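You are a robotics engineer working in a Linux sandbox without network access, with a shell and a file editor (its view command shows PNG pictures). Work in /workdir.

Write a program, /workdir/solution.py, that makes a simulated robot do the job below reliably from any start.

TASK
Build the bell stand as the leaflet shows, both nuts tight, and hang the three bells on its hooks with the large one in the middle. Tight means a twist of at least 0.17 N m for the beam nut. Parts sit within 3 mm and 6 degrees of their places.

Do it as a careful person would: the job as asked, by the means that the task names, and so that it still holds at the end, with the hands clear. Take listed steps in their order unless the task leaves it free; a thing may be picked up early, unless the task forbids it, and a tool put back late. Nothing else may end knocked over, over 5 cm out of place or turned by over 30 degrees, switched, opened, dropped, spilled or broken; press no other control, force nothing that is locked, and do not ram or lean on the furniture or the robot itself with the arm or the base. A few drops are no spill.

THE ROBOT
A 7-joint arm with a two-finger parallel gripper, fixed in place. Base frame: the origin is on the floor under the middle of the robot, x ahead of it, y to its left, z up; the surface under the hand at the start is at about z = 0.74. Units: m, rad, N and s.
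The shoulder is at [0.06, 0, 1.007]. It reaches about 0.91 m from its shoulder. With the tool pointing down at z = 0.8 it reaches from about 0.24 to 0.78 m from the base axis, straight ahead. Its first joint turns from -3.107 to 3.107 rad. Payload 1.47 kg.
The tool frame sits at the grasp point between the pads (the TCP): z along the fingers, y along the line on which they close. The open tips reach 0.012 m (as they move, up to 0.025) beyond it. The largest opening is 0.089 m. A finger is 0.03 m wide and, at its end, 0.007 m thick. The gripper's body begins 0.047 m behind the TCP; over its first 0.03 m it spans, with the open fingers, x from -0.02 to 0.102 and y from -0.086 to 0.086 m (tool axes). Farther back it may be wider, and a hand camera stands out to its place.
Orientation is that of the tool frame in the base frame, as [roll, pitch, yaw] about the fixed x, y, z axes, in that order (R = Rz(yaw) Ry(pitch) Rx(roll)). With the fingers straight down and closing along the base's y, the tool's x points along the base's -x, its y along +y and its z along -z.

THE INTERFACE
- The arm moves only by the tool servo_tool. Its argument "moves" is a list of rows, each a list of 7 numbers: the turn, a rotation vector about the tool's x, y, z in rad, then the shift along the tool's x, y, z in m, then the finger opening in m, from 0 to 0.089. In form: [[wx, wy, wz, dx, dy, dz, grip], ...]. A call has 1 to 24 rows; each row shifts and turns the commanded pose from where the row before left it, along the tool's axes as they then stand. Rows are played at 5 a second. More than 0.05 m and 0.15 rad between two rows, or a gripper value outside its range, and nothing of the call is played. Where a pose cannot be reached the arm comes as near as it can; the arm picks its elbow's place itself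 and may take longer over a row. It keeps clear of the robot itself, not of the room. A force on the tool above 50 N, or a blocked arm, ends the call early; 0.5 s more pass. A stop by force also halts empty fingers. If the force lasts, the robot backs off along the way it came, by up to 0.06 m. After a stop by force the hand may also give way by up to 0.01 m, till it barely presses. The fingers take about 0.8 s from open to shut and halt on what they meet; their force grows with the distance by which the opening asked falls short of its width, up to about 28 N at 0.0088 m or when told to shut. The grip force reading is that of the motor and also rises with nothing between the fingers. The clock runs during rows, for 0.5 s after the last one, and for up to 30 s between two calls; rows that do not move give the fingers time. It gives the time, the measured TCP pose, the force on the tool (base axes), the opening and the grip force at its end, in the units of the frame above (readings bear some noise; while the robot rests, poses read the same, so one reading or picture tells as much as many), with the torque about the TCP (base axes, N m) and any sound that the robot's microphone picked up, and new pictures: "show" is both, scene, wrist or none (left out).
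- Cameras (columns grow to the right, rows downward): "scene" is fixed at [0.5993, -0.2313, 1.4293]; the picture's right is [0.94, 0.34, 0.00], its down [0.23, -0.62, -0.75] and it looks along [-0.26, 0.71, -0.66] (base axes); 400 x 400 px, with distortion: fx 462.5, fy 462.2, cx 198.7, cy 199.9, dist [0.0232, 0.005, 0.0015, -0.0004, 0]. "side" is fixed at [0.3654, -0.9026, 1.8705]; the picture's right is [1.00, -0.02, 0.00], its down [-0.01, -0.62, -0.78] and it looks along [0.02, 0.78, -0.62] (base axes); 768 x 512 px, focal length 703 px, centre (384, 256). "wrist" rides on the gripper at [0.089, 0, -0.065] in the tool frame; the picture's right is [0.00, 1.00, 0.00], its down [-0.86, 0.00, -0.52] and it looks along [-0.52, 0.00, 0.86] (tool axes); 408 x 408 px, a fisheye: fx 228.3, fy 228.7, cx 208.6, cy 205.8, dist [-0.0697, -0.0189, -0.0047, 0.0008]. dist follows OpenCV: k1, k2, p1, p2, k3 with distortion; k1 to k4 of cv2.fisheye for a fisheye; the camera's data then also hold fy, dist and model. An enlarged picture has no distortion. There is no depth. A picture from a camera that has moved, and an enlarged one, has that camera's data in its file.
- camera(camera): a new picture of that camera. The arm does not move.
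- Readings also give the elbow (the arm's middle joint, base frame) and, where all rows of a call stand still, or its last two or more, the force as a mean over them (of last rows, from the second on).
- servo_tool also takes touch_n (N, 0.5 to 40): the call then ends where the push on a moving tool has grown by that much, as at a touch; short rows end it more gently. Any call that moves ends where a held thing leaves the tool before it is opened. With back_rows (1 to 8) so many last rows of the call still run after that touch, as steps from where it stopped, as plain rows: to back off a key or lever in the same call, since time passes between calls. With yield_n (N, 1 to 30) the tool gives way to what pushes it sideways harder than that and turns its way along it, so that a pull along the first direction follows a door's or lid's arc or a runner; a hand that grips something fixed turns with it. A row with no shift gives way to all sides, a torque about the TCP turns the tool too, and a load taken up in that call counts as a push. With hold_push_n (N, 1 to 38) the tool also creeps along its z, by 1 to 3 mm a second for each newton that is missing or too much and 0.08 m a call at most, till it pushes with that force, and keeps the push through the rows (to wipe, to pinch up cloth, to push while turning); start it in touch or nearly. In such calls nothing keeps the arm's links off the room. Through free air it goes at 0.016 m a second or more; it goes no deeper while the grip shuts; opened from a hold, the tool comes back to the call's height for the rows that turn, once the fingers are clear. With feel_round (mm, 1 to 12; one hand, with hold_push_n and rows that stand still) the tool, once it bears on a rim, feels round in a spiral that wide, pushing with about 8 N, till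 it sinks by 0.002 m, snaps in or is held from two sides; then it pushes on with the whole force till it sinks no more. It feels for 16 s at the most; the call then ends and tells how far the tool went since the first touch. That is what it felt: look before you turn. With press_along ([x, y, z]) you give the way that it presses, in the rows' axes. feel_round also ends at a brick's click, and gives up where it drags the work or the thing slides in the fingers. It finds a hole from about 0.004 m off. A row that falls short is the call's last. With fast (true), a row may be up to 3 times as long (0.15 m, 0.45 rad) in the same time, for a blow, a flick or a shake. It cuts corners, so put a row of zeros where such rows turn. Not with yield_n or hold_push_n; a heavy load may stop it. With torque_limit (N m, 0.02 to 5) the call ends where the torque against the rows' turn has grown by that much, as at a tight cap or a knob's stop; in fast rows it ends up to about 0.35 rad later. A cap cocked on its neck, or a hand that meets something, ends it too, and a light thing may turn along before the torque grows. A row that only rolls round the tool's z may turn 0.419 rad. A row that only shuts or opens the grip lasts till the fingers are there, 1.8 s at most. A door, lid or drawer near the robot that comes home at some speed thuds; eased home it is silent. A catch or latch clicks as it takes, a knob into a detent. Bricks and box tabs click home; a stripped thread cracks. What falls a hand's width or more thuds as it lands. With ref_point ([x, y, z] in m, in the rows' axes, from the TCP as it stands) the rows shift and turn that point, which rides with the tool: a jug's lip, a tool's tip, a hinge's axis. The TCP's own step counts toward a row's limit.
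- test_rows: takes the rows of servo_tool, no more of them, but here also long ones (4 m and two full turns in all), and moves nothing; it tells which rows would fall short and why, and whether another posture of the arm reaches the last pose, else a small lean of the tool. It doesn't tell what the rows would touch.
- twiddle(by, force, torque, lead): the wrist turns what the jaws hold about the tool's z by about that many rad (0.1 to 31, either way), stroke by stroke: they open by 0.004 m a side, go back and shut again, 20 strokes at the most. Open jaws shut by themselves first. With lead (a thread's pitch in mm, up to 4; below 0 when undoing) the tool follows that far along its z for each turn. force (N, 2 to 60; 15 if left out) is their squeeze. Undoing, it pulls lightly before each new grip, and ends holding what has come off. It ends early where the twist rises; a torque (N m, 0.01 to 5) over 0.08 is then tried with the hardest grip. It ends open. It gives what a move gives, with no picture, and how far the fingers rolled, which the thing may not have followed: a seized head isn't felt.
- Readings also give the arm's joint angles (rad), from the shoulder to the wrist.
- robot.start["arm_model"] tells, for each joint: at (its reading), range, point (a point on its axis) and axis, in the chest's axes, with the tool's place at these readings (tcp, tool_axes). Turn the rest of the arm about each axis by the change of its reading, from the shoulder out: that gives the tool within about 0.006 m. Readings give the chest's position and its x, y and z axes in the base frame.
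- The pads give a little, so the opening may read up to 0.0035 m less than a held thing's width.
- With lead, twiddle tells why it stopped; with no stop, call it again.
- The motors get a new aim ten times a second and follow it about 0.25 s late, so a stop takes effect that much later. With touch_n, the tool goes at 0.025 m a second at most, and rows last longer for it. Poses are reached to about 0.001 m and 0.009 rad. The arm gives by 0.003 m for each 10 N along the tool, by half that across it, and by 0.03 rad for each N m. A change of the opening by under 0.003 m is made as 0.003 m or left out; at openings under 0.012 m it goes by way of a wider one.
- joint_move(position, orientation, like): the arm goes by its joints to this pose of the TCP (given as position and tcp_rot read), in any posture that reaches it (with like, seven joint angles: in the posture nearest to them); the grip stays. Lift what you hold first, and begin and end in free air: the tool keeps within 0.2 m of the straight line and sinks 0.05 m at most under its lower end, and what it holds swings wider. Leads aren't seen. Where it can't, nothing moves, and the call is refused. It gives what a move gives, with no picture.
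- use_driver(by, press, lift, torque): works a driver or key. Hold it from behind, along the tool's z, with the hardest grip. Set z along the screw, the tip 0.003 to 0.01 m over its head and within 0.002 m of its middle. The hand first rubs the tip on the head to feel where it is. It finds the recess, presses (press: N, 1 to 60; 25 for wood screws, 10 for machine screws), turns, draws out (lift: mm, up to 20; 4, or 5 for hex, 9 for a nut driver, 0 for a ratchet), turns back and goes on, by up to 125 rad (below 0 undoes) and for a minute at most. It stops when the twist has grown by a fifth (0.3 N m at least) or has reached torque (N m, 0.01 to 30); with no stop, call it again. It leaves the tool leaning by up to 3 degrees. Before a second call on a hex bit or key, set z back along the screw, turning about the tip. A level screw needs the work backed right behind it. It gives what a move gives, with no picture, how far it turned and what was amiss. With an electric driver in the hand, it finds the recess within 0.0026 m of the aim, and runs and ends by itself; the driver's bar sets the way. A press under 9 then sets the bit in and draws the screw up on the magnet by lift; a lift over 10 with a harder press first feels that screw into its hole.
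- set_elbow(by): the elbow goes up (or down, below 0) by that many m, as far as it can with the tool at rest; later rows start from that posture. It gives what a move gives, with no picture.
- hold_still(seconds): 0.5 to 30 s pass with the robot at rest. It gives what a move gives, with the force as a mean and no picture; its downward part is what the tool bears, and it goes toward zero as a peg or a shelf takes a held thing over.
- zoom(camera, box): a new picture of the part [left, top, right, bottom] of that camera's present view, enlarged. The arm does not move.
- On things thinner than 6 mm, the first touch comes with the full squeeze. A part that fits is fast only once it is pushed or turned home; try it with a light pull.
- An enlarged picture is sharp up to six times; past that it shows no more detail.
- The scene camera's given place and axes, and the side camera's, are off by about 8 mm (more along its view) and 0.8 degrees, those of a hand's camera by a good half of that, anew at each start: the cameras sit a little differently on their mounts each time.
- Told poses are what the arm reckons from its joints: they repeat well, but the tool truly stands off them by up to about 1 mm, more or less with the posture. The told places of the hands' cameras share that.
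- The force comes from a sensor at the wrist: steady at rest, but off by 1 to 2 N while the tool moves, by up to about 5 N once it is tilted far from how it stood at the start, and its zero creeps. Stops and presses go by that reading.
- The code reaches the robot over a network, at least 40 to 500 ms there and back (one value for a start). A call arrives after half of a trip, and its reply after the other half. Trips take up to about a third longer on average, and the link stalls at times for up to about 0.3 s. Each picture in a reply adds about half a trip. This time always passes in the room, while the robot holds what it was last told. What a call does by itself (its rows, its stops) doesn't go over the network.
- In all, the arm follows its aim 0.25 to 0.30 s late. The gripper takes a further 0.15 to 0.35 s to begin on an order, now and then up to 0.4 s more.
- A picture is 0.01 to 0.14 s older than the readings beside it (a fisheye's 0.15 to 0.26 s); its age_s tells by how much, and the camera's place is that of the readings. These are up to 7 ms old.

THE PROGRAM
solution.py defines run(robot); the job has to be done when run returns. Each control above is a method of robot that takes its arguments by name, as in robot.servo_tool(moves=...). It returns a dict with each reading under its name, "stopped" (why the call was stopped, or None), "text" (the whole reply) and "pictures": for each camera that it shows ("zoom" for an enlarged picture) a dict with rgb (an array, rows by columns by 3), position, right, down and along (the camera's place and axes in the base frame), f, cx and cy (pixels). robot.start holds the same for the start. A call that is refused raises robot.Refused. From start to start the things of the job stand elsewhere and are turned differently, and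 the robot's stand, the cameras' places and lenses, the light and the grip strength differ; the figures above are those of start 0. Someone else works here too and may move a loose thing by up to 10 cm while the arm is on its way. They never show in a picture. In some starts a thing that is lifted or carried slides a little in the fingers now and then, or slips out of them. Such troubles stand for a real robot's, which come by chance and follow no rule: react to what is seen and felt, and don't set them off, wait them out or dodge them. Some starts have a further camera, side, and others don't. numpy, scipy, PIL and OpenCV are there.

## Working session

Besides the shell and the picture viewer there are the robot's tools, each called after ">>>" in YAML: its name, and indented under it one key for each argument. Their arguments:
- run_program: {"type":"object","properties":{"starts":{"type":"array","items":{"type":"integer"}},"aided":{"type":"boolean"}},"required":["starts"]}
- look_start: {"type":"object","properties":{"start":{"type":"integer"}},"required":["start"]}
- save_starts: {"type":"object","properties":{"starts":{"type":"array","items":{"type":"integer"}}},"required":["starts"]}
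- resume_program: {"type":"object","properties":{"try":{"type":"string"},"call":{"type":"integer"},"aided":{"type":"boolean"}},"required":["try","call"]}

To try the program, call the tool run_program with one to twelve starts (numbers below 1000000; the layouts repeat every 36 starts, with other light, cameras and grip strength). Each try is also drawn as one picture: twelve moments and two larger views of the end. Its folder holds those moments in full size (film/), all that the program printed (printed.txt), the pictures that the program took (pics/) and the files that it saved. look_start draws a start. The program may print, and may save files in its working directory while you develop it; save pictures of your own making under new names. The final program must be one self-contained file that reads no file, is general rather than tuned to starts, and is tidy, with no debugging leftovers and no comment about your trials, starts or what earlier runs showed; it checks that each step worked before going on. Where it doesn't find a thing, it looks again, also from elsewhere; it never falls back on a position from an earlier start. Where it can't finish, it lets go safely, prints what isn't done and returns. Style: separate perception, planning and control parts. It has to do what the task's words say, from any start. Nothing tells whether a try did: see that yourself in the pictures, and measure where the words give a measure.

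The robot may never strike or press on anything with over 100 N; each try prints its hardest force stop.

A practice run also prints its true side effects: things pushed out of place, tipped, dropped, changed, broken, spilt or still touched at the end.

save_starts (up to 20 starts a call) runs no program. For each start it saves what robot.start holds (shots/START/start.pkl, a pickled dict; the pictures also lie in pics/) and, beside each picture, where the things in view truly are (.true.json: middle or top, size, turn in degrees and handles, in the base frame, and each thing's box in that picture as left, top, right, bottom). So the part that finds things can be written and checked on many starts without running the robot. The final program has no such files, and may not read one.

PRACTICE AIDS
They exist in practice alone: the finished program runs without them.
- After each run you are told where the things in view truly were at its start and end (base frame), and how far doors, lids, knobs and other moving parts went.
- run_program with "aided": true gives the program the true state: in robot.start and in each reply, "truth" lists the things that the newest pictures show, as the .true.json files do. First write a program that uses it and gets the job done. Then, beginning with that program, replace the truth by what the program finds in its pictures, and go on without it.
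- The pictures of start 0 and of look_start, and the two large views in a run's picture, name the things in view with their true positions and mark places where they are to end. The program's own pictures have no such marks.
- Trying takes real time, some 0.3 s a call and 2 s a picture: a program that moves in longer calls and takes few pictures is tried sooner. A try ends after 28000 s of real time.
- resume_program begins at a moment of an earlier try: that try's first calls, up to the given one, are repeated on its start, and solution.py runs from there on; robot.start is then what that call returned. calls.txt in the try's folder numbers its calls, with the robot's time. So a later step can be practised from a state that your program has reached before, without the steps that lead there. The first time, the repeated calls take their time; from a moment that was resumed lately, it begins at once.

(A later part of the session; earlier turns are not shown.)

```bash
cd /workdir && sed -n 400,780p src/30_perception.py; cat src/90_dev.py
```

```text
                continue
            mask = paint(np.zeros(size, np.float32), pixels - low, shape.spans)
            if not 0.15 * area < mask.sum() < 2.5 * area:
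                continue
            covered, visible = (cv2.matchTemplate(image, mask, cv2.TM_CCORR) for image in (brass, ground))
            overlap = covered / (area + 2 * (visible - covered) + 0.3 * (mask.sum() - visible))
            _, score, _, corner = cv2.minMaxLoc(overlap)
            moved = view.hit(pixel + (np.array(corner) - pad - low) / scale, middle[2])
            scored.append((score, shift(moved - middle) @ pose))
        chosen = []
        for score, pose in sorted(scored, key=lambda entry: -entry[0]):
            if len(chosen) < each and all(np.linalg.norm(turn_between(pose, other)) > 28 * DEG
                                          for _, _, other in chosen):
                chosen.append((score, kind, pose))
        guesses += chosen
    return sorted(guesses, key=lambda guess: -guess[0])


def identify(scenery, point, kinds, height_error=0.7 * MM):
    """The part that best explains the brass round a point, or None."""
    guesses = guess_poses(scenery, point, kinds)
    best, best_merit = None, 0.0
    for overlap, kind, pose in guesses[:8]:
        if overlap < 0.55 * guesses[0][0]:
            break
        shape = SHAPES[kind]
        prior = resting_prior(shape, pose, height=height_error)
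        pose, matches = fit_pose([scenery], shape, prior, 4 * MM + 2 * height_error)
        if kind in BELLS and support(matches)[0] > 0.55:
            pose, matches = fit_ring([scenery], shape, resting_prior(shape, pose))
        agreement, count = support(matches)
        visible, brassy = brass_share(scenery, shape, pose)
        merit = agreement ** 2 * overlap
        if agreement > 0.74 and count > 25 and visible > 0.55 and brassy > 0.85 and merit > best_merit:
            best, best_merit = Part(kind, pose), merit
    return best


def edge_evidence(scenery, reach):
    """For each pixel and each of eight directions, from 0 to 1, whether a new edge is that near.

    Two more layers tell where there may be brass, and where there may be bare table. Where
    something else shows, all are in between.
    """
    view, scene = scenery.view, scenery.scene
    shade = cv2.GaussianBlur(np.log(view.image[..., :3] + 15), (0, 0), 1.0)
    shade = np.dstack([shade.mean(2), *(1.5 * (shade[..., k] - shade[..., 2]) for k in (0, 1))])
    dx, dy = (cv2.Sobel(shade, cv2.CV_32F, k, 1 - k) for k in (1, 0))
    edges = cv2.Canny((1e3 * dx).astype(np.int16), (1e3 * dy).astype(np.int16), 120, 240, L2gradient=True)
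    directions = np.arctan2(2 * (dx * dy).sum(2), (dx * dx - dy * dy).sum(2))
    known = np.zeros_like(edges)
    for part in scenery.parts:
        for pixel in outline(view, part.shape, part.pose)[1]:
            cv2.circle(known, np.round(pixel).astype(int).tolist(), 2, 1, -1)
    layers = []
    for direction in np.arange(8) * np.pi / 4:
        fitting = (edges > 0) & (known == 0) & (np.cos(directions - direction) > np.cos(45 * DEG))
        layers.append(np.exp(-(cv2.distanceTransform(np.uint8(~fitting), cv2.DIST_L2, 3) / reach) ** 2))
    brass = view.image[..., 3]
    layers += [cv2.dilate(brass, np.ones((3, 3))), np.where(scenery.open_ground, 1 - brass, 0.8)]
    evidence = np.dstack(layers)
    others = Scenery(view, scene, [part for part in scenery.parts if part.kind != "base"])
    evidence[~others.open_ground] = [0.45] * 8 + [0.7] * 2
    evidence[[0, -1]] = evidence[:, [0, -1]] = [0.35] * 8 + [0.5] * 2
    return evidence


def sweep(sceneries, shape, spots, count=14):
    """The resting poses at some spots whose outlines have the most edges in all the views."""
    middle, found = np.median(spots, axis=0), []
    offsets = (spots - middle).astype(np.float32)
    maps = [edge_evidence(s, 3 * MM * s.view.focal / s.view.project(middle)[1]) for s in sceneries]
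    for rest in shape.rests + shape.leans:
        pose, scores = shift(middle) @ rest, np.zeros(len(spots))
        for scenery, evidence in zip(sceneries, maps):
            view = scenery.view
            points, _, normals, inner = outline(view, shape, pose)
            pick = np.flatnonzero(~inner)[::max((~inner).sum() // 24, 1)]
            layers = np.round(np.arctan2(normals[pick, 1], normals[pick, 0]) * 8 / np.pi).astype(int) % 8
            layers = np.concatenate([layers, np.repeat([8, 9], len(pick[::2]))])
            rim = apply(inverse(view.pose) @ pose, points[pick])
            across = np.pad(normals[pick[::2]], ((0, 0), (0, 1))) * MM
            local = np.vstack([rim, rim[::2] - 2 * across, rim[::2] + 4 * across]).astype(np.float32)
            local = local + (offsets @ view.pose[:3, :3]).astype(np.float32)[:, None]
            u, v = (np.clip(view.focal * local[..., k] / local[..., 2] + view.centre[k] + 0.5,
                            0, view.size[k] - 1).astype(int) for k in (0, 1))
            scores += evidence[v, u, layers].sum(1) / max(len(layers), 1)
        for _ in range(3):
            best = scores.argmax()
            found.append((scores[best], shift(offsets[best]) @ pose))
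            scores[np.linalg.norm(spots - spots[best], axis=1) < 0.015] = 0
    chosen = []
    for _, pose in sorted(found, key=lambda entry: -entry[0]):
        alike = [other for other in chosen if np.linalg.norm(apply(pose - other, shape.centre)) < 0.02]
        if len(chosen) < count and len(alike) < count // 2 and not any(
                np.linalg.norm(turn_between(pose, other)) < 20 * DEG for other in alike):
            chosen.append(pose)
    return chosen


def free_fit(sceneries, part, poses):
    """The best fit of a part that may lie any way, starting from each of some poses.

    Returns the share of its outline that has edges, each view being allowed a little play, and its pose.
    """
    shape, best, scene = part.shape, (0.0, None), sceneries[0].scene
    others = cKDTree(np.vstack([other.points for other in sceneries[0].parts] + [-Z]))
    for pose in poses:
        for search in (8 * MM, 3 * MM):
            prior = Prior(pose, np.repeat([8 * MM, 0.25], 3), np.eye(3), apply(pose, shape.centre))
            pose, matches = fit_pose(sceneries, shape, prior, search)
        if part.kind in BELLS and support(matches)[0] > 0.55:
            pose, matches = fit_ring(sceneries, shape, prior._replace(pose=pose))
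        points = apply(pose, shape.points)
        depth = np.maximum(scene.table - points[:, 2], -sceneries[0].leaflet.distance(points)).max()
        agreement, count = support(matches)
        if (agreement > 0.7 * best[0] and count > 40 and depth < 5 * MM
                and (others.query(points)[0] < 2 * MM).mean() < 0.25):
            play = prior._replace(pose=pose, sigmas=np.repeat([0.3 * MM, 1e-3], 3))
            agreement = support([fit_pose([scenery], shape, play, 0)[1][0] for scenery in sceneries])[0]
            best = max(best, (agreement, pose), key=lambda entry: entry[0])
    return best


def calibrate(camera, sightings, table):
    """Fit the camera's mount, the table's height and the parts' poses to all sightings.

    A sighting is (part, edge match). Returns the table's height; the rest is set in place.
    """
    parts = list(dict.fromkeys(part for part, _ in sightings))
    priors = [resting_prior(part.shape, shift((table - part.bottom) * Z) @ part.pose, 0.03, 0.3 * MM)
              for part in parts]
    sigmas = np.concatenate([[8 * MM] * 3, [0.01] * 3, [0.003], [2 * MM]] + [p.sigmas for p in priors])

    def settle(scaled):
        values = scaled * sigmas
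        camera.error = values[:7]
        for part, prior, change in zip(parts, priors, values[8:].reshape(-1, 6)):
            part.pose = shift(values[7] * Z) @ displaced(prior, change)
        return table + values[7]

    def misses(scaled):
        settle(scaled)
        rows = [scaled]
        for part, match in sightings:
            pixels, depth = match.view.project(apply(part.pose, match.points))
            miss = ((pixels - match.pixels) * match.normals).sum(1) * depth / match.view.focal
            weights = match.weights / (1 + match.offsets ** 2)
            rows.append(miss / (0.15 * MM) * np.sqrt(6 * weights / max(weights.sum(), 20)))
        return np.concatenate(rows)

    return settle(least_squares(misses, np.zeros(len(sigmas)), method="lm").x)


def whiteness(views, points, leaflet=None):
    """How much lighter than the table some points look, from 0 to 1; 0.5 where they don't show."""
    total, seen = np.zeros((2, len(points)))
    for view in views:
        eye, (pixels, depth) = view.pose[:3, 3], view.project(points)
        weight = view.sample(view.free, pixels, False) * (depth > 0.1)
        weight = weight / np.maximum(np.linalg.norm(points - eye, axis=1), 0.1) ** 6
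        if leaflet is not None:
            weight *= ~leaflet.hides(eye, points)
        total += weight * np.clip(view.sample(view.light, pixels) - 1.4, 0, 1)
        seen += weight
    return np.where(seen > 0, total / np.maximum(seen, 1e-6), 0.5).astype(np.float32)


def find_leaflet(views, table):
    """The leaflet's pose, from its bright front edge on the dark table, or None."""
    cell, half = 4 * MM, 275
    axis = (np.arange(2 * half + 1) - half) * cell
    ground = np.dstack([*np.meshgrid(axis, axis), np.full((len(axis),) * 2, table)])
    white = whiteness(views, ground.reshape(-1, 3)).reshape(ground.shape[:2])
    width = int(round(LEAFLET_WIDTH / cell))
    end = width // 2
    best = (0.35, None)
    for bearing in np.arange(-180, 180, 1.0):
        turning = cv2.getRotationMatrix2D((half, half), bearing, 1)
        turned = cv2.warpAffine(white, turning, white.shape, borderValue=0.5)[:, half:]
        strip, spot = cv2.blur(turned, (3, width - 4)), cv2.blur(turned, (3, 5))
        behind, corner = np.roll(strip, -2, 1), np.roll(spot, -3, 1)
        edges = [behind - np.roll(strip, 2, 1)]
        edges += [np.roll(corner, side * (end - 3), 0) - np.roll(corner, side * (end + 3), 0)
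                  for side in (-1, 1)]
        _, score, _, (x, y) = cv2.minMaxLoc(0.6 * np.minimum.reduce(edges) + 0.4 * edges[0])
        if score > best[0]:
            best = (score, spin(bearing * DEG * Z) @ shift([x * cell, (y - half) * cell, table]))
    return best[1]


def find_wall(views, leaflet):
    """A pose on the table's back edge, x into the wall; at the leaflet's back if none shows."""
    depths, beside = np.arange(-8, 60) * 3 * MM + LEAFLET_DEPTH, np.arange(-0.6, 0.6, 0.01)
    grid = np.array(list(itertools.product(depths, beside[np.abs(beside) > 0.23], [0])))
    best = (0.1, leaflet @ shift(LEAFLET_DEPTH * X))
    for turn in np.arange(-4, 4.1, 0.5) * DEG:
        pose = leaflet @ spin(turn * Z)
        white = whiteness(views, apply(pose, grid), leaflet_solid(leaflet, 15 * MM))
        profile = white.reshape(len(depths), -1).mean(1)
        rise = profile[4:] - profile[:-4]
        if rise.max() > best[0]:
            best = (rise.max(), pose @ shift(depths[rise.argmax() + 2] * X))
    return best[1]


class Eyes:
    """Takes pictures with the hand camera and keeps the scene in step with them."""

    def __init__(self, robot, hand, scene):
        self.robot, self.hand, self.scene = robot, hand, scene
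        self.camera = HandCamera(robot.start)

    def view(self, points=None, margin=0.0):
        """A new picture: the whole, or a close-up round some points (None if they are outside)."""
        self.hand.settle()
        if points is None:
            picture = self.robot.camera(camera="wrist")["pictures"]["wrist"]
        else:
            around = margin * np.vstack([np.eye(3), -np.eye(3)])
            box = self.camera.zoom_box(self.hand.pose, (points[:, None] + around).reshape(-1, 3))
            if box is None:
                return None
            picture = self.robot.zoom(camera="wrist", box=box)["pictures"]["zoom"]
        view = View(picture, self.camera, self.hand.width)
        if self.scene.held:
            self.scene.held.pose = view.tool @ self.scene.grip
        return view

    def size_up(self, views):
        """Find the leaflet, the wall and, roughly, the base. Returns whether all were found."""
        scene = self.scene
        self.camera.tint = np.median([view.tint for view in views])
        scene.leaflet = find_leaflet(views, scene.table)
        if scene.leaflet is None:
            return False
        scene.wall = find_wall(views, scene.leaflet)
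        patches = [(scenery, point, radius) for scenery in (Scenery(view, scene) for view in views)
                   for point, radius in brass_patches(scenery) if radius > 0.07]
        for scenery, point, _ in sorted(patches, key=lambda patch: patch[0].view.project(patch[1])[1]):
            base = identify(scenery, point, ["base"], 6 * MM)
            if base:
                scene.parts = [base]
                return True
        return False

    def calibrate(self, views):
        """Fit the camera's mount to views of the base from different sides."""
        scene, base = self.scene, self.scene.first("base")
        for search, height in ((20 * MM, 8 * MM), (6 * MM, 2 * MM), (2 * MM, 0.5 * MM)):
            prior = resting_prior(base.shape, base.pose, height=height)
            fits = [fit_pose([Scenery(view, scene, [])], base.shape, prior, search)[1] for view in views]
            sightings = [(base, matches[0]) for matches in fits if support(matches)[0] > 0.7]
            if len(sightings) < 4:
                return False
            scene.table = calibrate(self.camera, sightings, scene.table)
        return True

    def scan(self):
        """Drop the loose parts that have left their places, and add those that have turned up.

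        Returns the places of brass that could not be made out.
        """
        scene, view = self.scene, self.view()
        confirmed, tried, unexplained = [], [], []
        for part in scene.loose():
            visible, brassy = brass_share(Scenery(view, scene, scene.besides(part)), part.shape, part.pose)
            if visible > 0.4 and view.project(part.centre)[1] < 0.55:
                if brassy < 0.75 and not (part.examined and brassy > 0.4):
                    scene.lose(part)
                else:
                    confirmed.append(part)
        while len(tried) < 12:
            patches = [(point, radius) for point, radius in brass_patches(Scenery(view, scene))
                       if all(np.linalg.norm(point - other) > 0.015 for other in tried)]
            kinds = set(scene.missing()) | {part.kind for part in scene.loose() if part not in confirmed}
            if not patches or not kinds:
                break
            point, radius = patches[0]
            tried.append(point)
            if not scene.missing() and np.linalg.norm(point - view.tool[:3, 3]) > 0.35:
                continue
            close = self.view(point[None], 1.3 * radius + 0.015)
            part = close and identify(Scenery(close, scene), point, sorted(kinds))
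< truncated lines 285-288 >
...       unexplained.append(point)
        return unexplained

    def admit(self, part, confirmed):
        """Add a part to the scene, in place of one of its kind that may have been moved."""
        scene = self.scene
        if part.kind not in scene.missing():
            doubtful = [other for other in scene.loose() if other.kind == part.kind and other not in confirmed]
            gone = min(doubtful, key=lambda other: np.linalg.norm(other.centre - part.centre))
            if np.linalg.norm(gone.centre - part.centre) > 0.16:
                return False
            scene.parts.remove(gone)
        scene.parts.append(part)
        return True

    def examine(self, views, part, place, radius):
        """Fit a part to views from several sides, however it lies round a place.

        Returns the share of its outline that has edges there.
        """
        scene = self.scene
        sceneries = [Scenery(view, scene, scene.besides(part)) for view in views if view]
        if len(sceneries) < 2:
            return 0.0
        poses = sweep(sceneries, part.shape, scene.landing_spots(part.kind, place, radius))
        poses += [scene.seat_pose(seat) @ spin(turn * Z) for seat in scene.open_seats()
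                  for turn in (0, np.pi) if seat.kind == part.kind]
        agreement, pose = free_fit(sceneries, part, poses + [part.pose])
        if pose is not None:
            part.pose, part.examined = pose, True
            part.pose = scene.settled(part)
        return agreement

    def fit(self, part, priors_in, search, needed=0.65, margin=0.05):
        """The part's pose in a new close-up, or None if it does not show where it is expected.

        priors_in gives the likely poses for a view. Small changes are tried first, and a larger
        one has to fit better by a margin.
        """
        view = self.view(part.points[::10], search + (12 if part is self.scene.held else 4) * MM)
        if view is None:
            return None
        scenery, best = Scenery(view, self.scene, self.scene.besides(part)), None
        priors = priors_in(view)
        for prior, reach in [(priors[0], 1.5 * MM), (priors[0], 5 * MM)] + [(p, search) for p in priors]:
            pose, matches = fit_pose([scenery], part.shape, prior, reach)
            agreement, count = support(matches)
            if agreement > needed and count > 20 and brass_share(scenery, part.shape, pose)[1] > 0.8:
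                best, needed = pose, agreement + margin
            if needed > 0.88 + margin:
                break
        return best

    def locate(self, part, search=6 * MM, needed=0.65):
        """Measure where a part rests. Returns whether it was found."""
        prior = resting_prior(part.shape, self.scene.settled(part))
        pose = self.fit(part, lambda view: [prior], search, needed)
        if pose is not None and part.kind == "base":
            self.scene.move_base(pose)
        if pose is not None:
            part.pose = pose
        return pose is not None

    def check_stand(self):
        """Measure where the stand is. Returns whether it was found."""
        return self.locate(self.scene.whole_stand())

    def check_seat(self, part):
        """Measure a part on the stand. Returns whether it sits as it should."""
        seat = self.scene.seat_pose(part.seat)
        pose = self.fit(part, lambda view: seated_priors(part, seat), 4 * MM)
        if pose is None or not self.scene.is_seated(pose, part.seat):
            return False
        part.pose = seat if part.kind == "pillar" else pose
        return True

    def check_grip(self):
        """Measure how the held part lies in the hand, if it can be made out there."""
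        scene, part = self.scene, self.scene.held
        self.hand.settle()
        part.pose = self.hand.pose @ scene.grip
        pose = self.fit(part, lambda view: held_priors(part.pose, view.tool), 7 * MM, margin=0.1)
        if pose is not None:
            part.pose, scene.grip = pose, scene.grip @ inverse(part.pose) @ pose


# ---------------------------------------------------------------- development only
import os, pickle, time, traceback, glob
np.set_printoptions(suppress=True, linewidth=200, precision=4)
class DEV: fits=[]; calls=0; truth={}; job=None; n=0; log=None; clock=0; pics=0
def dlog(*a):
    DEV.log.write(f'[{DEV.calls} {DEV.clock:.0f}s] '+' '.join(str(x) for x in a)+'\n'); DEV.log.flush()
class Spy:
    def __init__(s, robot): s.r=robot; s.start=robot.start; s.Refused=robot.Refused
    def __getattr__(s, name):
        def f(**k):
            DEV.calls+=1
            try: r=getattr(s.r,name)(**k)
            except s.r.Refused as e: dlog('REFUSED',name,e); raise
            for t in r.get('truth') or []: DEV.truth.setdefault(t['name'],[]); 
            if r.get('truth'): DEV.last=r['truth']
            if 'position' in r:
                DEV.clock=r['clock']
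                extra=[l for l in r['text'].split('\n') if l.split(':')[0] not in ('clock','position','tcp_rot','contact_force','torque','gripper_width','grasp_force','joint angles','elbow','chest position','chest axes','mean force',"joints allow a turn about the tool's z of",'truth')]
                if name!='hold_still' or extra or DEV.job.scene.held:
                    dlog(' ',name,len(k.get('moves',[])) or '',{a:b for a,b in k.items() if a not in ('moves','position','orientation','like')} or '',r['position'],'F',r.get('mean force',r['contact_force']),'T',r['torque'],'w',r['gripper_width'],r['grasp_force'],'q',np.round(r['joint angles'],2).tolist() if name=='joint_move' or abs(r['joint angles'][2])>.3 else '',' | '.join(extra)[:400])
            else: DEV.pics+=1; DEV.pic=list(r['pictures'].values())[0] if r.get('pictures') else None
            return r
        return f
NAMES={'bell stand base':'base','hook beam':'beam','brass pillar':'pillar','beam nut':'nut'}
def versus(kind,pose):
    c=apply(pose,SHAPES[kind].centre-(kind=='base')*.006*Z); ts=[t for t in getattr(DEV,'last',[]) if NAMES.get(t['name'],t['name'])==kind]
    me=f"{c.round(4).tolist()} yaw {np.degrees(azimuth(pose[:3,0] if pose[2,2]>.7 else pose[:3,2])):.1f} tilt {np.degrees(np.arccos(min(1,pose[2,2]))):.1f}"
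    if not ts: return me
    t=min(ts,key=lambda t:np.linalg.norm(t['centre']-c)); return me+f" ERR {((c-t['centre'])*1e3).round(1).tolist()} true yaw {t['yaw']} tilt {t['tilt']}"
def dsave(tag,view,parts,matches=()):
    im=view.image[...,2::-1].clip(0,255).astype(np.uint8).copy()
    for p in parts:
        for u in outline(view,p.shape,p.pose)[1]: im[min(int(u[1]+.5),im.shape[0]-1),min(int(u[0]+.5),im.shape[1]-1)]=(255,160,0) if matches else (0,255,0)
    for m in matches:
        for u,o,w in zip(m.pixels-m.offsets[:,None]*m.normals,m.offsets/np.maximum(m.tolerance,1e-6),m.weights):
            im[int(u[1]+.5),int(u[0]+.5)]=(0,255,0) if abs(o)<1 and w>.08 else (0,0,255)
    cv2.putText(im,f'{DEV.calls} {tag}',(3,14),0,.5,(0,255,255)); cv2.imwrite(f'dbg/{DEV.calls:04d}_{tag.replace(" ","")}.jpg',im,[1,93])
def state(job):
    sc=job.scene
    return dict(parts=[(p.kind,p.pose,tuple(p.seat) if p.seat else None) for p in sc.parts],tight=[p.tight for p in sc.parts],move=job.move and (tuple(job.move.grasp),job.move.goal,job.move.seat and tuple(job.move.seat)),way_out=job.way_out,last_seen=dict(sc.last_seen),examined=[p.examined for p in sc.parts],held=sc.parts.index(sc.held) if sc.held in sc.parts else None,grip=sc.grip,table=sc.table,leaflet=sc.leaflet,wall=sc.wall,ground=None if sc.ground is None else sc.ground.__dict__,error=job.eyes.camera.error.copy(),tint=job.eyes.camera.tint,aim=job.hand.aim,opening=job.hand.opening,calls=DEV.calls,position=job.hand.reading['position'],clock=DEV.clock,joints=job.hand.joints,width=job.hand.width)
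def restore(scene,camera,s):
    scene.parts=[Part(k,p) for k,p,_ in s['parts']]
    for p,x in zip(scene.parts,s['parts']): p.seat=Seat(*x[2]) if x[2] else None
    for p,t in zip(scene.parts,s.get('tight',[])): p.tight=t
    for p,t in zip(scene.parts,s.get('examined',[])): p.examined=t
    scene.held=None if s['held'] is None else scene.parts[s['held']]
    scene.grip,scene.table,scene.leaflet,scene.wall=s['grip'],s['table'],s['leaflet'],s['wall']
    if s['ground']: scene.ground=Solid.__new__(Solid); scene.ground.__dict__.update(s['ground'])
    camera.error,camera.tint=s['error'],s['tint']
def patch(owner,name):
    def deco(f):
        g=globals()[name] if owner is None else getattr(owner,name)
        h=lambda *a,**k:f(g,*a,**k)
        if owner is None: globals()[name]=h
        else: setattr(owner,name,h)
    return deco
def install():
    @patch(Eyes,'view')
    def _(g,self,*a,**k):
        v=g(self,*a,**k); DEV.view=v
        if v is not None: pickle.dump((DEV.pic,v.opening,state(DEV.job),getattr(DEV,'last',None)),open(f'dbg/{DEV.calls:04d}.pkl','wb'))
        return v
    @patch(None,'fit_pose')
    def _(g,sc,shape,prior,search):
        DEV.fit=g(sc,shape,prior,search); DEV.fits.append(DEV.fit); return DEV.fit
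    @patch(None,'identify')
    def _(g,sc,point,kinds,*a):
        p=g(sc,point,kinds,*a); dsave('id '+(p.kind if p else 'none'),sc.view,[p] if p else [])
        dlog('identify',point.round(3),p and (p.kind,versus(p.kind,p.pose),np.round(support([match_edges(sc,p.shape,p.pose,3)]),2))); return p
    @patch(Eyes,'fit')
    def _(g,self,part,*a,**k):
        was=part.pose; DEV.fits=[]; r=g(self,part,*a,**k)
        if DEV.view is not None:
            pose,m=next((f for f in DEV.fits if f[0] is r),DEV.fits[0]); dsave('fit '+part.kind+(' BAD' if r is None else ''),DEV.view,[Part(part.kind,pose,part.shape)],m)
            if part is self.scene.held: was=DEV.view.tool@self.scene.grip; d=DEV.view.tool[:3,:3].T
            else: d=np.eye(3)
            dlog('fit',part.kind,'held' if part is self.scene.held else '','BAD' if r is None else '',np.round(support(m),2),[round(float(support(f[1])[0]),2) for f in DEV.fits] if len(DEV.fits)>1 else '','moved',(d@(pose[:3,3]-was[:3,3])*1e3).round(1),np.degrees(d@turn_between(was,pose)).round(1),versus(part.kind,pose))
        return r
    @patch(Eyes,'scan')
    def _(g,self,*a,**k):
        was=list(self.scene.parts); views=[]; ov=self.view
        self.view=lambda *a,**k:(views.append(ov(*a,**k)),views[-1])[1]
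        t=time.process_time(); r=g(self,*a,**k); del self.view
        dsave('scan',views[0],self.scene.parts); dlog('scan gone',[(p.kind,p.centre.round(3)) for p in was if p not in self.scene.parts],'missing',self.scene.missing(),f'{time.process_time()-t:.1f}s'); return r
    @patch(Eyes,'calibrate')
    def _(g,self,views):
        r=g(self,views); b=self.scene.first('base')
        for k,v in enumerate(views): dsave(f'cal{k}',v,[b],[match_edges(Scenery(v,self.scene,[]),b.shape,b.pose,3)])
        dlog('calibrated',r,(self.camera.error*1e3).round(1),self.scene.table,versus('base',b.pose),[np.round(support([match_edges(Scenery(v,self.scene,[]),b.shape,b.pose,3)])[0],2).item() for v in views]); return r
    @patch(Planner,'next_move')
    def _(g,self,*a):
        t=time.process_time(); r=g(self,*a)
        if r is None: dlog('PLAN none',f'{time.process_time()-t:.1f}s'); return r
        part,m=r; lean=lambda t:round(np.degrees(np.arctan2(t[2,0],-t[2,2])))
        dlog('PLAN',part.kind,part.centre.round(3),'drag' if m.grasp.drag else '',round(m.grasp.width*1e3),'lean',lean(part.pose@inverse(m.grasp.grip)),'->',m.seat.name if m.seat else m.goal[:3,3].round(3),'lean',lean(m.goal@inverse(m.grasp.grip)),f'cost {m.cost:.1f} {time.process_time()-t:.1f}s'); return part,m
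    @patch(Job,'step')
    def _(g,self):
        seats=self.scene.open_seats(); pickle.dump(state(self),open(f'dbg/state_{DEV.calls:04d}.pkl','wb')); dlog('STEP','held' if self.scene.held else '',[s.name for s in seats])
        if STOP and seats and seats[0].kind==STOP: raise SystemExit
        return g(self)
    @patch(Planner,'onward')
    def _(g,self,*a):
        t=time.process_time(); m=g(self,*a); dlog('ONWARD',m.seat.name if m.seat else m.goal[:3,3].round(3),f'cost {m.cost:.1f} {time.process_time()-t:.1f}s'); return m
    @patch(Planner,'low_way')
    def _(g,self,a,*k):
        t=time.process_time(); r=g(self,a,*k); sc=self.scene
        dlog('LOW',r and [round((Part(sc.held.kind,x@sc.grip).points[:,2].min()-sc.table)*100) for x in r],f'{time.process_time()-t:.1f}s'); return r
    @patch(Eyes,'examine')
    def _(g,self,views,part,place,radius):
        t=time.process_time(); r=g(self,views,part,place,radius); b=self.scene.first('base').pose
        for k,v in enumerate(views[:2]):
            if v: dsave(f'ex{k} {part.kind}',v,[part] if r else [])
        dlog('EXAMINE',part.kind,radius,len(views),round(r,2),r and versus(part.kind,part.pose),'rel',(apply(inverse(b),part.centre)*1e3).round(),f'{time.process_time()-t:.1f}s')
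        if radius<.1 or r<.55: print(f'[{DEV.calls}] ex',part.kind,round(r,2),(apply(inverse(b),part.centre)*1e3).round().astype(int).tolist(),round(part.tip/DEG))
        return r
    @patch(Planner,'nudge')
    def _(g,self,part):
        t=time.process_time(); r=g(self,part); dlog('NUDGE',r and (r.tool[:3,3].round(3),r.way.round(3),r.pressing),f'{time.process_time()-t:.1f}s'); print('nudge',r and ((r.way*1e3).round().tolist(),r.pressing)); return r
    @patch(Job,'persist')
    def _(g,self,action,most):
        def act():
            try: return action()
            except Trouble: raise
            except Exception: dlog('BUG',traceback.format_exc()); print(traceback.format_exc()[-500:]); raise SystemExit
        return g(self,act,most)
    @patch(Job,'short_of_goal')
    def _(g,self):
        r=g(self); dlog('short',round(r*1e3,1)); return r
    @patch(Trouble,'__init__')
    def _(g,self,*a): dlog('raise',*a); g(self,*a)
import builtins
def print(*a): builtins.print(*((f'[{DEV.calls}]',a[0][9:70].replace('the arm stopped: ','')) if a[0].startswith('Setback') else a))
def run(robot):
    global MOST_SETBACKS; MOST_SETBACKS=8
    os.makedirs('dbg',exist_ok=True); DEV.log=open('log.txt','w'); install(); spy=Spy(robot)
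    if RESUME:
        now=robot.start; spy.start=pickle.load(open(f'/workdir/runs/{RESUME[0]}/dbg/start.pkl','rb')); DEV.calls=RESUME[1]
    pickle.dump(spy.start,open('dbg/start.pkl','wb')); job=DEV.job=Job(spy)
    if RESUME:
        s=pickle.load(open(f'/workdir/runs/{RESUME[0]}/dbg/state_{RESUME[1]:04d}.pkl','rb')); restore(job.scene,job.eyes.camera,s)
        job.hand.reading=robot.hold_still(seconds=0.5); DEV.calls+=1; job.hand.aim,job.hand.opening=s['aim'],s['opening']; job.way_out=s.get('way_out',[]); job.scene.last_seen=s['last_seen'] if isinstance(s['last_seen'],dict) else {}
        if m:=s.get('move'): job.move=Move(Grasp(*m[0]),m[1],m[2] and Seat(*m[2]),0)
    try: (EXPERIMENT or Job.run)(job)
    except SystemExit: pass
    except Exception: print(traceback.format_exc()[-700:])
    pickle.dump(state(job),open(f'dbg/state_{DEV.calls:04d}.pkl','wb')); dlog('END',f'cpu {time.process_time():.0f}s pics {DEV.pics}')
```

```bash
cd /workdir && cat tools/lg.sh; cat exp/drops.py; grep -nE "PLAN|STEP|raise|EXAMINE|fit pillar|short|DROP|ONWARD|BUG" runs/023_start9/log.txt | cut -c1-230 | sed -n 1,75p
```

```text
#!/bin/bash
# lg.sh RUN FROM TO [width] : log lines by call number
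awk -v a=$2 -v b=$3 '{n=substr($1,2)+0; if(n>=a&&n<=b) print}' /workdir/runs/$1/log.txt | grep -v "hold_still  {'seconds': 0.5} .*q  $" | sed -E 's/ +/ /g; s/the force on the tool changed by as much as was asked.*/TOUCH/; s/, /,/g' | cut -c1-${4:-200}
# practice: open the fingers on purpose somewhere on the high part of a carry, to exercise the recovery
DROP_P=0.6; DROP_KINDS=('pillar','beam','nut','small bell','large bell'); SKIP_TIGHT=True; DROP_MAX=1; DROP_SEED=0
def EXPERIMENT(job):
    rng=np.random.default_rng(int(abs(job.hand.pose[:3,3]).sum()*1e4)+DROP_SEED); sc=job.scene; hand=job.hand; done={}
    if SKIP_TIGHT:
        @patch(Job,'tighten')
        def _(g,self,nut): nut.tight=True
    @patch(Job,'travel')
    def _(g,self,tool,*a):
        p=sc.held
        if p and self.move.seat and p.kind in DROP_KINDS and done.get(p.kind,0)<DROP_MAX and rng.random()<DROP_P and (w:=self.planner.low_way(hand.aim,tool,round(hand.width,3))):
            w=list(straight_way([hand.aim]+w,0.02,0.12))[1:]+[tool]; hs=[Part(p.kind,x@sc.grip).points[:,2].min()-sc.table for x in w]
            high=[k for k,h in enumerate(hs) if h>.05]
            if not high: return g(self,tool,*a)
            k=max(rng.choice(high)-2,1); done[p.kind]=done.get(p.kind,0)+1
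            hand.go(w[:k]); hand.opening=min(hand.width+.025,OPEN); hand.line(w[k:k+3]); hand.call('hold_still',seconds=3.0); hand.fingers(0.0)
            if not hand.empty: return g(self,tool,*a)
            raise Trouble(f"DROP {p.kind} {(apply(inverse(sc.first('base').pose),Part(p.kind,hand.pose@sc.grip).centre)*1e3).round().astype(int).tolist()}")
        return g(self,tool,*a)
    Job.run(job)
1:[0 0s] STEP  ['first pillar', 'second pillar']
49:[70 106s] STEP  ['first pillar', 'second pillar']
50:[70 106s] PLAN pillar [0.506 0.305 0.791]  19 lean 0 -> second pillar lean 0 cost 1.4 0.3s
54:[75 117s] fit pillar   [  0.94 252.  ]  moved [ 0.1 -0.3  0. ] [ 0.1 -0.   0. ] [0.5065, 0.3042, 0.7913] yaw -0.0 tilt 0.1 ERR [-0.5, 0.2, -0.7] true yaw -38.0 tilt 0
58:[78 125s] STEP held ['first pillar', 'second pillar']
61:[81 128s] fit pillar held  [  0.94 180.  ]  moved [-0.2  1.2  1. ] [-0.5  0.5  0. ] [0.5052, 0.3039, 0.8102] yaw -0.1 tilt 0.4 ERR [-0.8, -0.1, -1.8] true yaw -38.0 tilt 0
68:[86 143s] raise DROP pillar [138, 10, 183]
71:[88 148s] STEP  ['first pillar', 'second pillar']
79:[103 172s] EXAMINE pillar 0.13 4 0.7 [0.5539, 0.2296, 0.751] yaw 78.9 tilt 92.2 ERR [-0.1, 0.6, -1.0] true yaw 167.0 tilt 92 rel [199.  57.  12.] 7.7s
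87:[118 208s] EXAMINE pillar 0.02 4 0.89 [0.5537, 0.2296, 0.7509] yaw 78.6 tilt 92.3 ERR [-0.3, 0.6, -1.1] true yaw 167.0 tilt 92 rel [199.  57.  11.] 4.8s
88:[118 208s] STEP  ['first pillar', 'second pillar']
89:[118 208s] PLAN pillar [0.379 0.426 0.791]  19 lean 0 -> second pillar lean 0 cost 1.1 0.2s
93:[123 219s] fit pillar   [  0.94 257.  ]  moved [ 0.5 -1.2 -0. ] [0. 0. 0.] [0.3799, 0.4251, 0.7912] yaw 0.0 tilt 0.0 ERR [-0.1, 0.1, -0.8] true yaw 66.0 tilt 0
97:[126 227s] STEP held ['first pillar', 'second pillar']
100:[129 230s] fit pillar held  [  0.95 172.2 ]  moved [-0.5  1.   0.1] [-0.4  0.3  0. ] [0.3797, 0.4247, 0.8108] yaw -0.1 tilt 0.4 ERR [-0.3, -0.3, -1.2] true yaw 66.0 tilt 0
107:[135 241s] fit pillar held  [ 0.85 83.5 ] [0.85, 0.84, 0.86, 0.7, 0.72, 0.68, 0.86, 0.2, 0.52, 0.6, 0.2, 0.4, 0.42, 0.3, 0.56] moved [ 0.1 -0.   0.2] [ 0.1  0.1 -0. ] [0.5071, 0.1204, 0.9591] yaw 23.5 tilt 0.3 ERR [0.1, 0.4, -
110:[137 246s] short 125.8
114:[140 254s] short 0.2
117:[144 261s] fit pillar   [  0.99 139.7 ]  moved [-0.1 -0.7  0.2] [ 0.1  0.1 -0. ] [0.5077, 0.1197, 0.8156] yaw 23.6 tilt 0.2 ERR [-0.3, 0.7, -0.4] true yaw 91.0 tilt 0
118:[144 261s] STEP  ['first pillar']
119:[144 261s] PLAN pillar [0.554 0.23  0.751]  19 lean -30 -> [0.479 0.405 0.739] lean 62 cost 10.3 0.7s
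123:[149 267s] fit pillar   [  0.86 264.  ] [0.86, 0.86, 0.86] moved [-0.  -0.1 -0.2] [-0.1  0.  -0. ] [0.5537, 0.2295, 0.7506] yaw 78.6 tilt 92.4 ERR [-0.3, 0.5, -1.4] true yaw 167.0 tilt 92
127:[152 274s] STEP held ['first pillar']
130:[155 277s] fit pillar held  [  0.88 215.  ] [0.72, 0.64, 0.66, 0.66, 0.68, 0.72, 0.71, 0.1, 0.13, 0.12, 0.1, 0.88, 0.46, 0.25, 0.37] moved [19.3 -0.2 24.3] [-0.2 17.7  0.6] [0.5537, 0.2328, 0.7557] yaw 78.2 tilt 74.5 ERR [-1.3
131:[155 277s] ONWARD first pillar cost 7.9 0.0s
140:[163 292s] fit pillar held  [  0.92 190.6 ] [0.67, 0.68, 0.68, 0.25, 0.36, 0.63, 0.35, 0.37, 0.68, 0.47, 0.51, 0.92] moved [13.9  3.7 10.8] [-1.7 10.2 -1.2] [0.3581, -0.0061, 0.96] yaw -96.7 tilt 10.4 ERR [0.1, -0.1, 0.0] true
141:[163 292s] ONWARD first pillar cost 7.5 0.0s
151:[172 309s] fit pillar held  [  0.92 175.7 ] [0.74, 0.92] moved [-6.1 -1.7 -3.1] [ 0.8 -3.7  0.5] [0.3574, -0.0025, 0.9579] yaw 68.7 tilt 4.0 ERR [-3.6, -17.5, -3.1] true yaw -161.0 tilt 19
152:[172 309s] ONWARD first pillar cost 7.7 0.0s
159:[178 314s] fit pillar held  [  0.91 147.  ]  moved [-0.4  0.1 -0.6] [-0.  -0.4 -0. ] [0.359, 0.0014, 0.9592] yaw 68.8 tilt 0.4 ERR [-3.0, -15.6, -3.8] true yaw -161.0 tilt 19
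162:[180 320s] short 125.8
165:[182 325s] short 41.3
166:[182 325s] short 41.3
169:[184 334s] short 1.3
172:[186 336s] short 1.2
175:[190 343s] fit pillar  BAD [ 0.32 37.8 ] [0.32, 0.39, 0.36] moved [0.2 0.9 0.2] [-0.1  0.  -0. ] [0.3594, 0.0028, 0.8156] yaw 68.5 tilt 0.0 ERR [-14.6, -84.2, 57.6] true yaw 164.0 tilt 99
179:[195 351s] fit pillar  BAD [  0.01 162.  ] [0.01, 0.01, 0.01] moved [ 0.1  0.1 -0.1] [-0.  0. -0.] [0.3593, 0.0019, 0.8153] yaw 68.5 tilt 0.1 ERR [-14.7, -85.1, 57.3] true yaw 164.0 tilt 99
182:[199 358s] fit pillar  BAD [ 0.41 46.5 ] [0.41, 0.49, 0.46] moved [-0.1  0.  -0.1] [-0. -0. -0.] [0.3591, 0.0019, 0.8153] yaw 68.5 tilt 0.1 ERR [-14.9, -85.1, 57.3] true yaw 164.0 tilt 99
186:[204 369s] fit pillar  BAD [  0.03 116.1 ] [0.03, 0.03, 0.03] moved [ 0.1 -0.1 -0.1] [-0. -0. -0.] [0.3592, 0.0017, 0.8153] yaw 68.5 tilt 0.0 ERR [-14.8, -85.3, 57.3] true yaw 164.0 tilt 99
188:[207 373s] fit pillar  BAD [ 0.14 92.1 ] [0.14, 0.14, 0.14] moved [-0.5  0.  -0.2] [0. 0. 0.] [0.3588, 0.0018, 0.8152] yaw 68.5 tilt 0.1 ERR [-15.2, -85.2, 57.2] true yaw 164.0 tilt 99
195:[221 395s] EXAMINE base 0.13 4 0.79 [0.4335, 0.0607, 0.8122] yaw 38.5 tilt 0.0 ERR [-0.5, 0.7, -0.8] true yaw 39.0 tilt 0 rel [-0. -0. 79.] 10.6s
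201:[234 426s] EXAMINE base 0.02 4 0.78 [0.4336, 0.0607, 0.8122] yaw -141.5 tilt 0.0 ERR [-0.4, 0.7, -0.8] true yaw 39.0 tilt 0 rel [-0. -0. 79.] 7.9s
202:[235 426s] fit pillar   [  0.95 146.1 ]  moved [ 0.4 -0.3  0. ] [-0.  0.  0.] [0.5083, 0.1196, 0.8153] yaw -111.5 tilt 0.1 ERR [0.3, 0.6, -0.7] true yaw 91.0 tilt 0
203:[235 426s] STEP  ['beam']
204:[235 426s] STEP  ['beam']
205:[235 426s] PLAN beam [0.628 0.449 0.761]  4 lean 0 -> beam lean 0 cost 2.9 0.2s
215:[245 453s] STEP held ['beam']
232:[260 478s] short 22.5
235:[262 482s] short -2.8
250:[281 514s] STEP  ['first nut', 'second nut']
251:[281 514s] PLAN nut [0.388 0.336 0.751]  25 lean -30 -> [0.488 0.411 0.739] lean 62 cost 4.8 0.7s
261:[291 533s] STEP held ['first nut', 'second nut']
276:[305 557s] STEP  ['first nut', 'second nut']
277:[305 557s] PLAN nut [0.487 0.412 0.756]  25 lean 0 -> first nut lean 0 cost 1.9 0.1s
285:[313 569s] STEP held ['first nut', 'second nut']
295:[321 589s] raise DROP nut [-111, -67, 120]
298:[323 594s] STEP  ['first nut', 'second nut']
306:[338 620s] EXAMINE nut 0.13 4 0.92 [0.4711, 0.1943, 0.7563] yaw -29.2 tilt 0.0 ERR [0.1, 0.3, -0.7] true yaw -38.0 tilt 0 rel [-113.  -81.   17.] 5.7s
314:[353 650s] EXAMINE nut 0.02 4 0.91 [0.4712, 0.1944, 0.7563] yaw -27.8 tilt 0.0 ERR [0.2, 0.4, -0.7] true yaw -38.0 tilt 0 rel [-113.  -81.   17.] 3.3s
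315:[353 650s] STEP  ['first nut', 'second nut']
316:[353 650s] PLAN nut [0.471 0.194 0.756]  25 lean 0 -> first nut lean 0 cost 1.7 0.1s
324:[361 666s] STEP held ['first nut', 'second nut']
350:[385 726s] EXAMINE base 0.13 4 0.5 [0.4333, 0.0608, 0.8122] yaw -141.5 tilt 0.0 ERR [-0.7, 0.8, -0.8] true yaw 39.0 tilt 0 rel [-0.  3. 92.] 8.5s
351:[385 726s] raise the stand was not found
352:[385 726s] STEP held ['first nut', 'second nut']
354:[386 726s] ONWARD first nut cost 1.8 0.0s
377:[407 792s] EXAMINE base 0.13 4 0.69 [0.4337, 0.0607, 0.8122] yaw -141.3 tilt 0.0 ERR [-0.3, 0.7, -0.8] true yaw 39.0 tilt 0 rel [-0.  3. 92.] 9.0s
399:[428 871s] EXAMINE base 0.02 4 0.6 [0.4335, 0.0609, 0.8122] yaw -141.4 tilt 0.0 ERR [-0.5, 0.9, -0.8] true yaw 39.0 tilt 0 rel [-0.  3. 92.] 6.8s
400:[428 871s] raise the stand was not found
402:[429 871s] BUG Traceback (most recent call last):
419:    t=time.process_time(); m=g(self,*a); dlog('ONWARD',m.seat.name if m.seat else m.goal[:3,3].round(3),f'cost {m.cost:.1f} {time.process_time()-t:.1f}s'); return m
```

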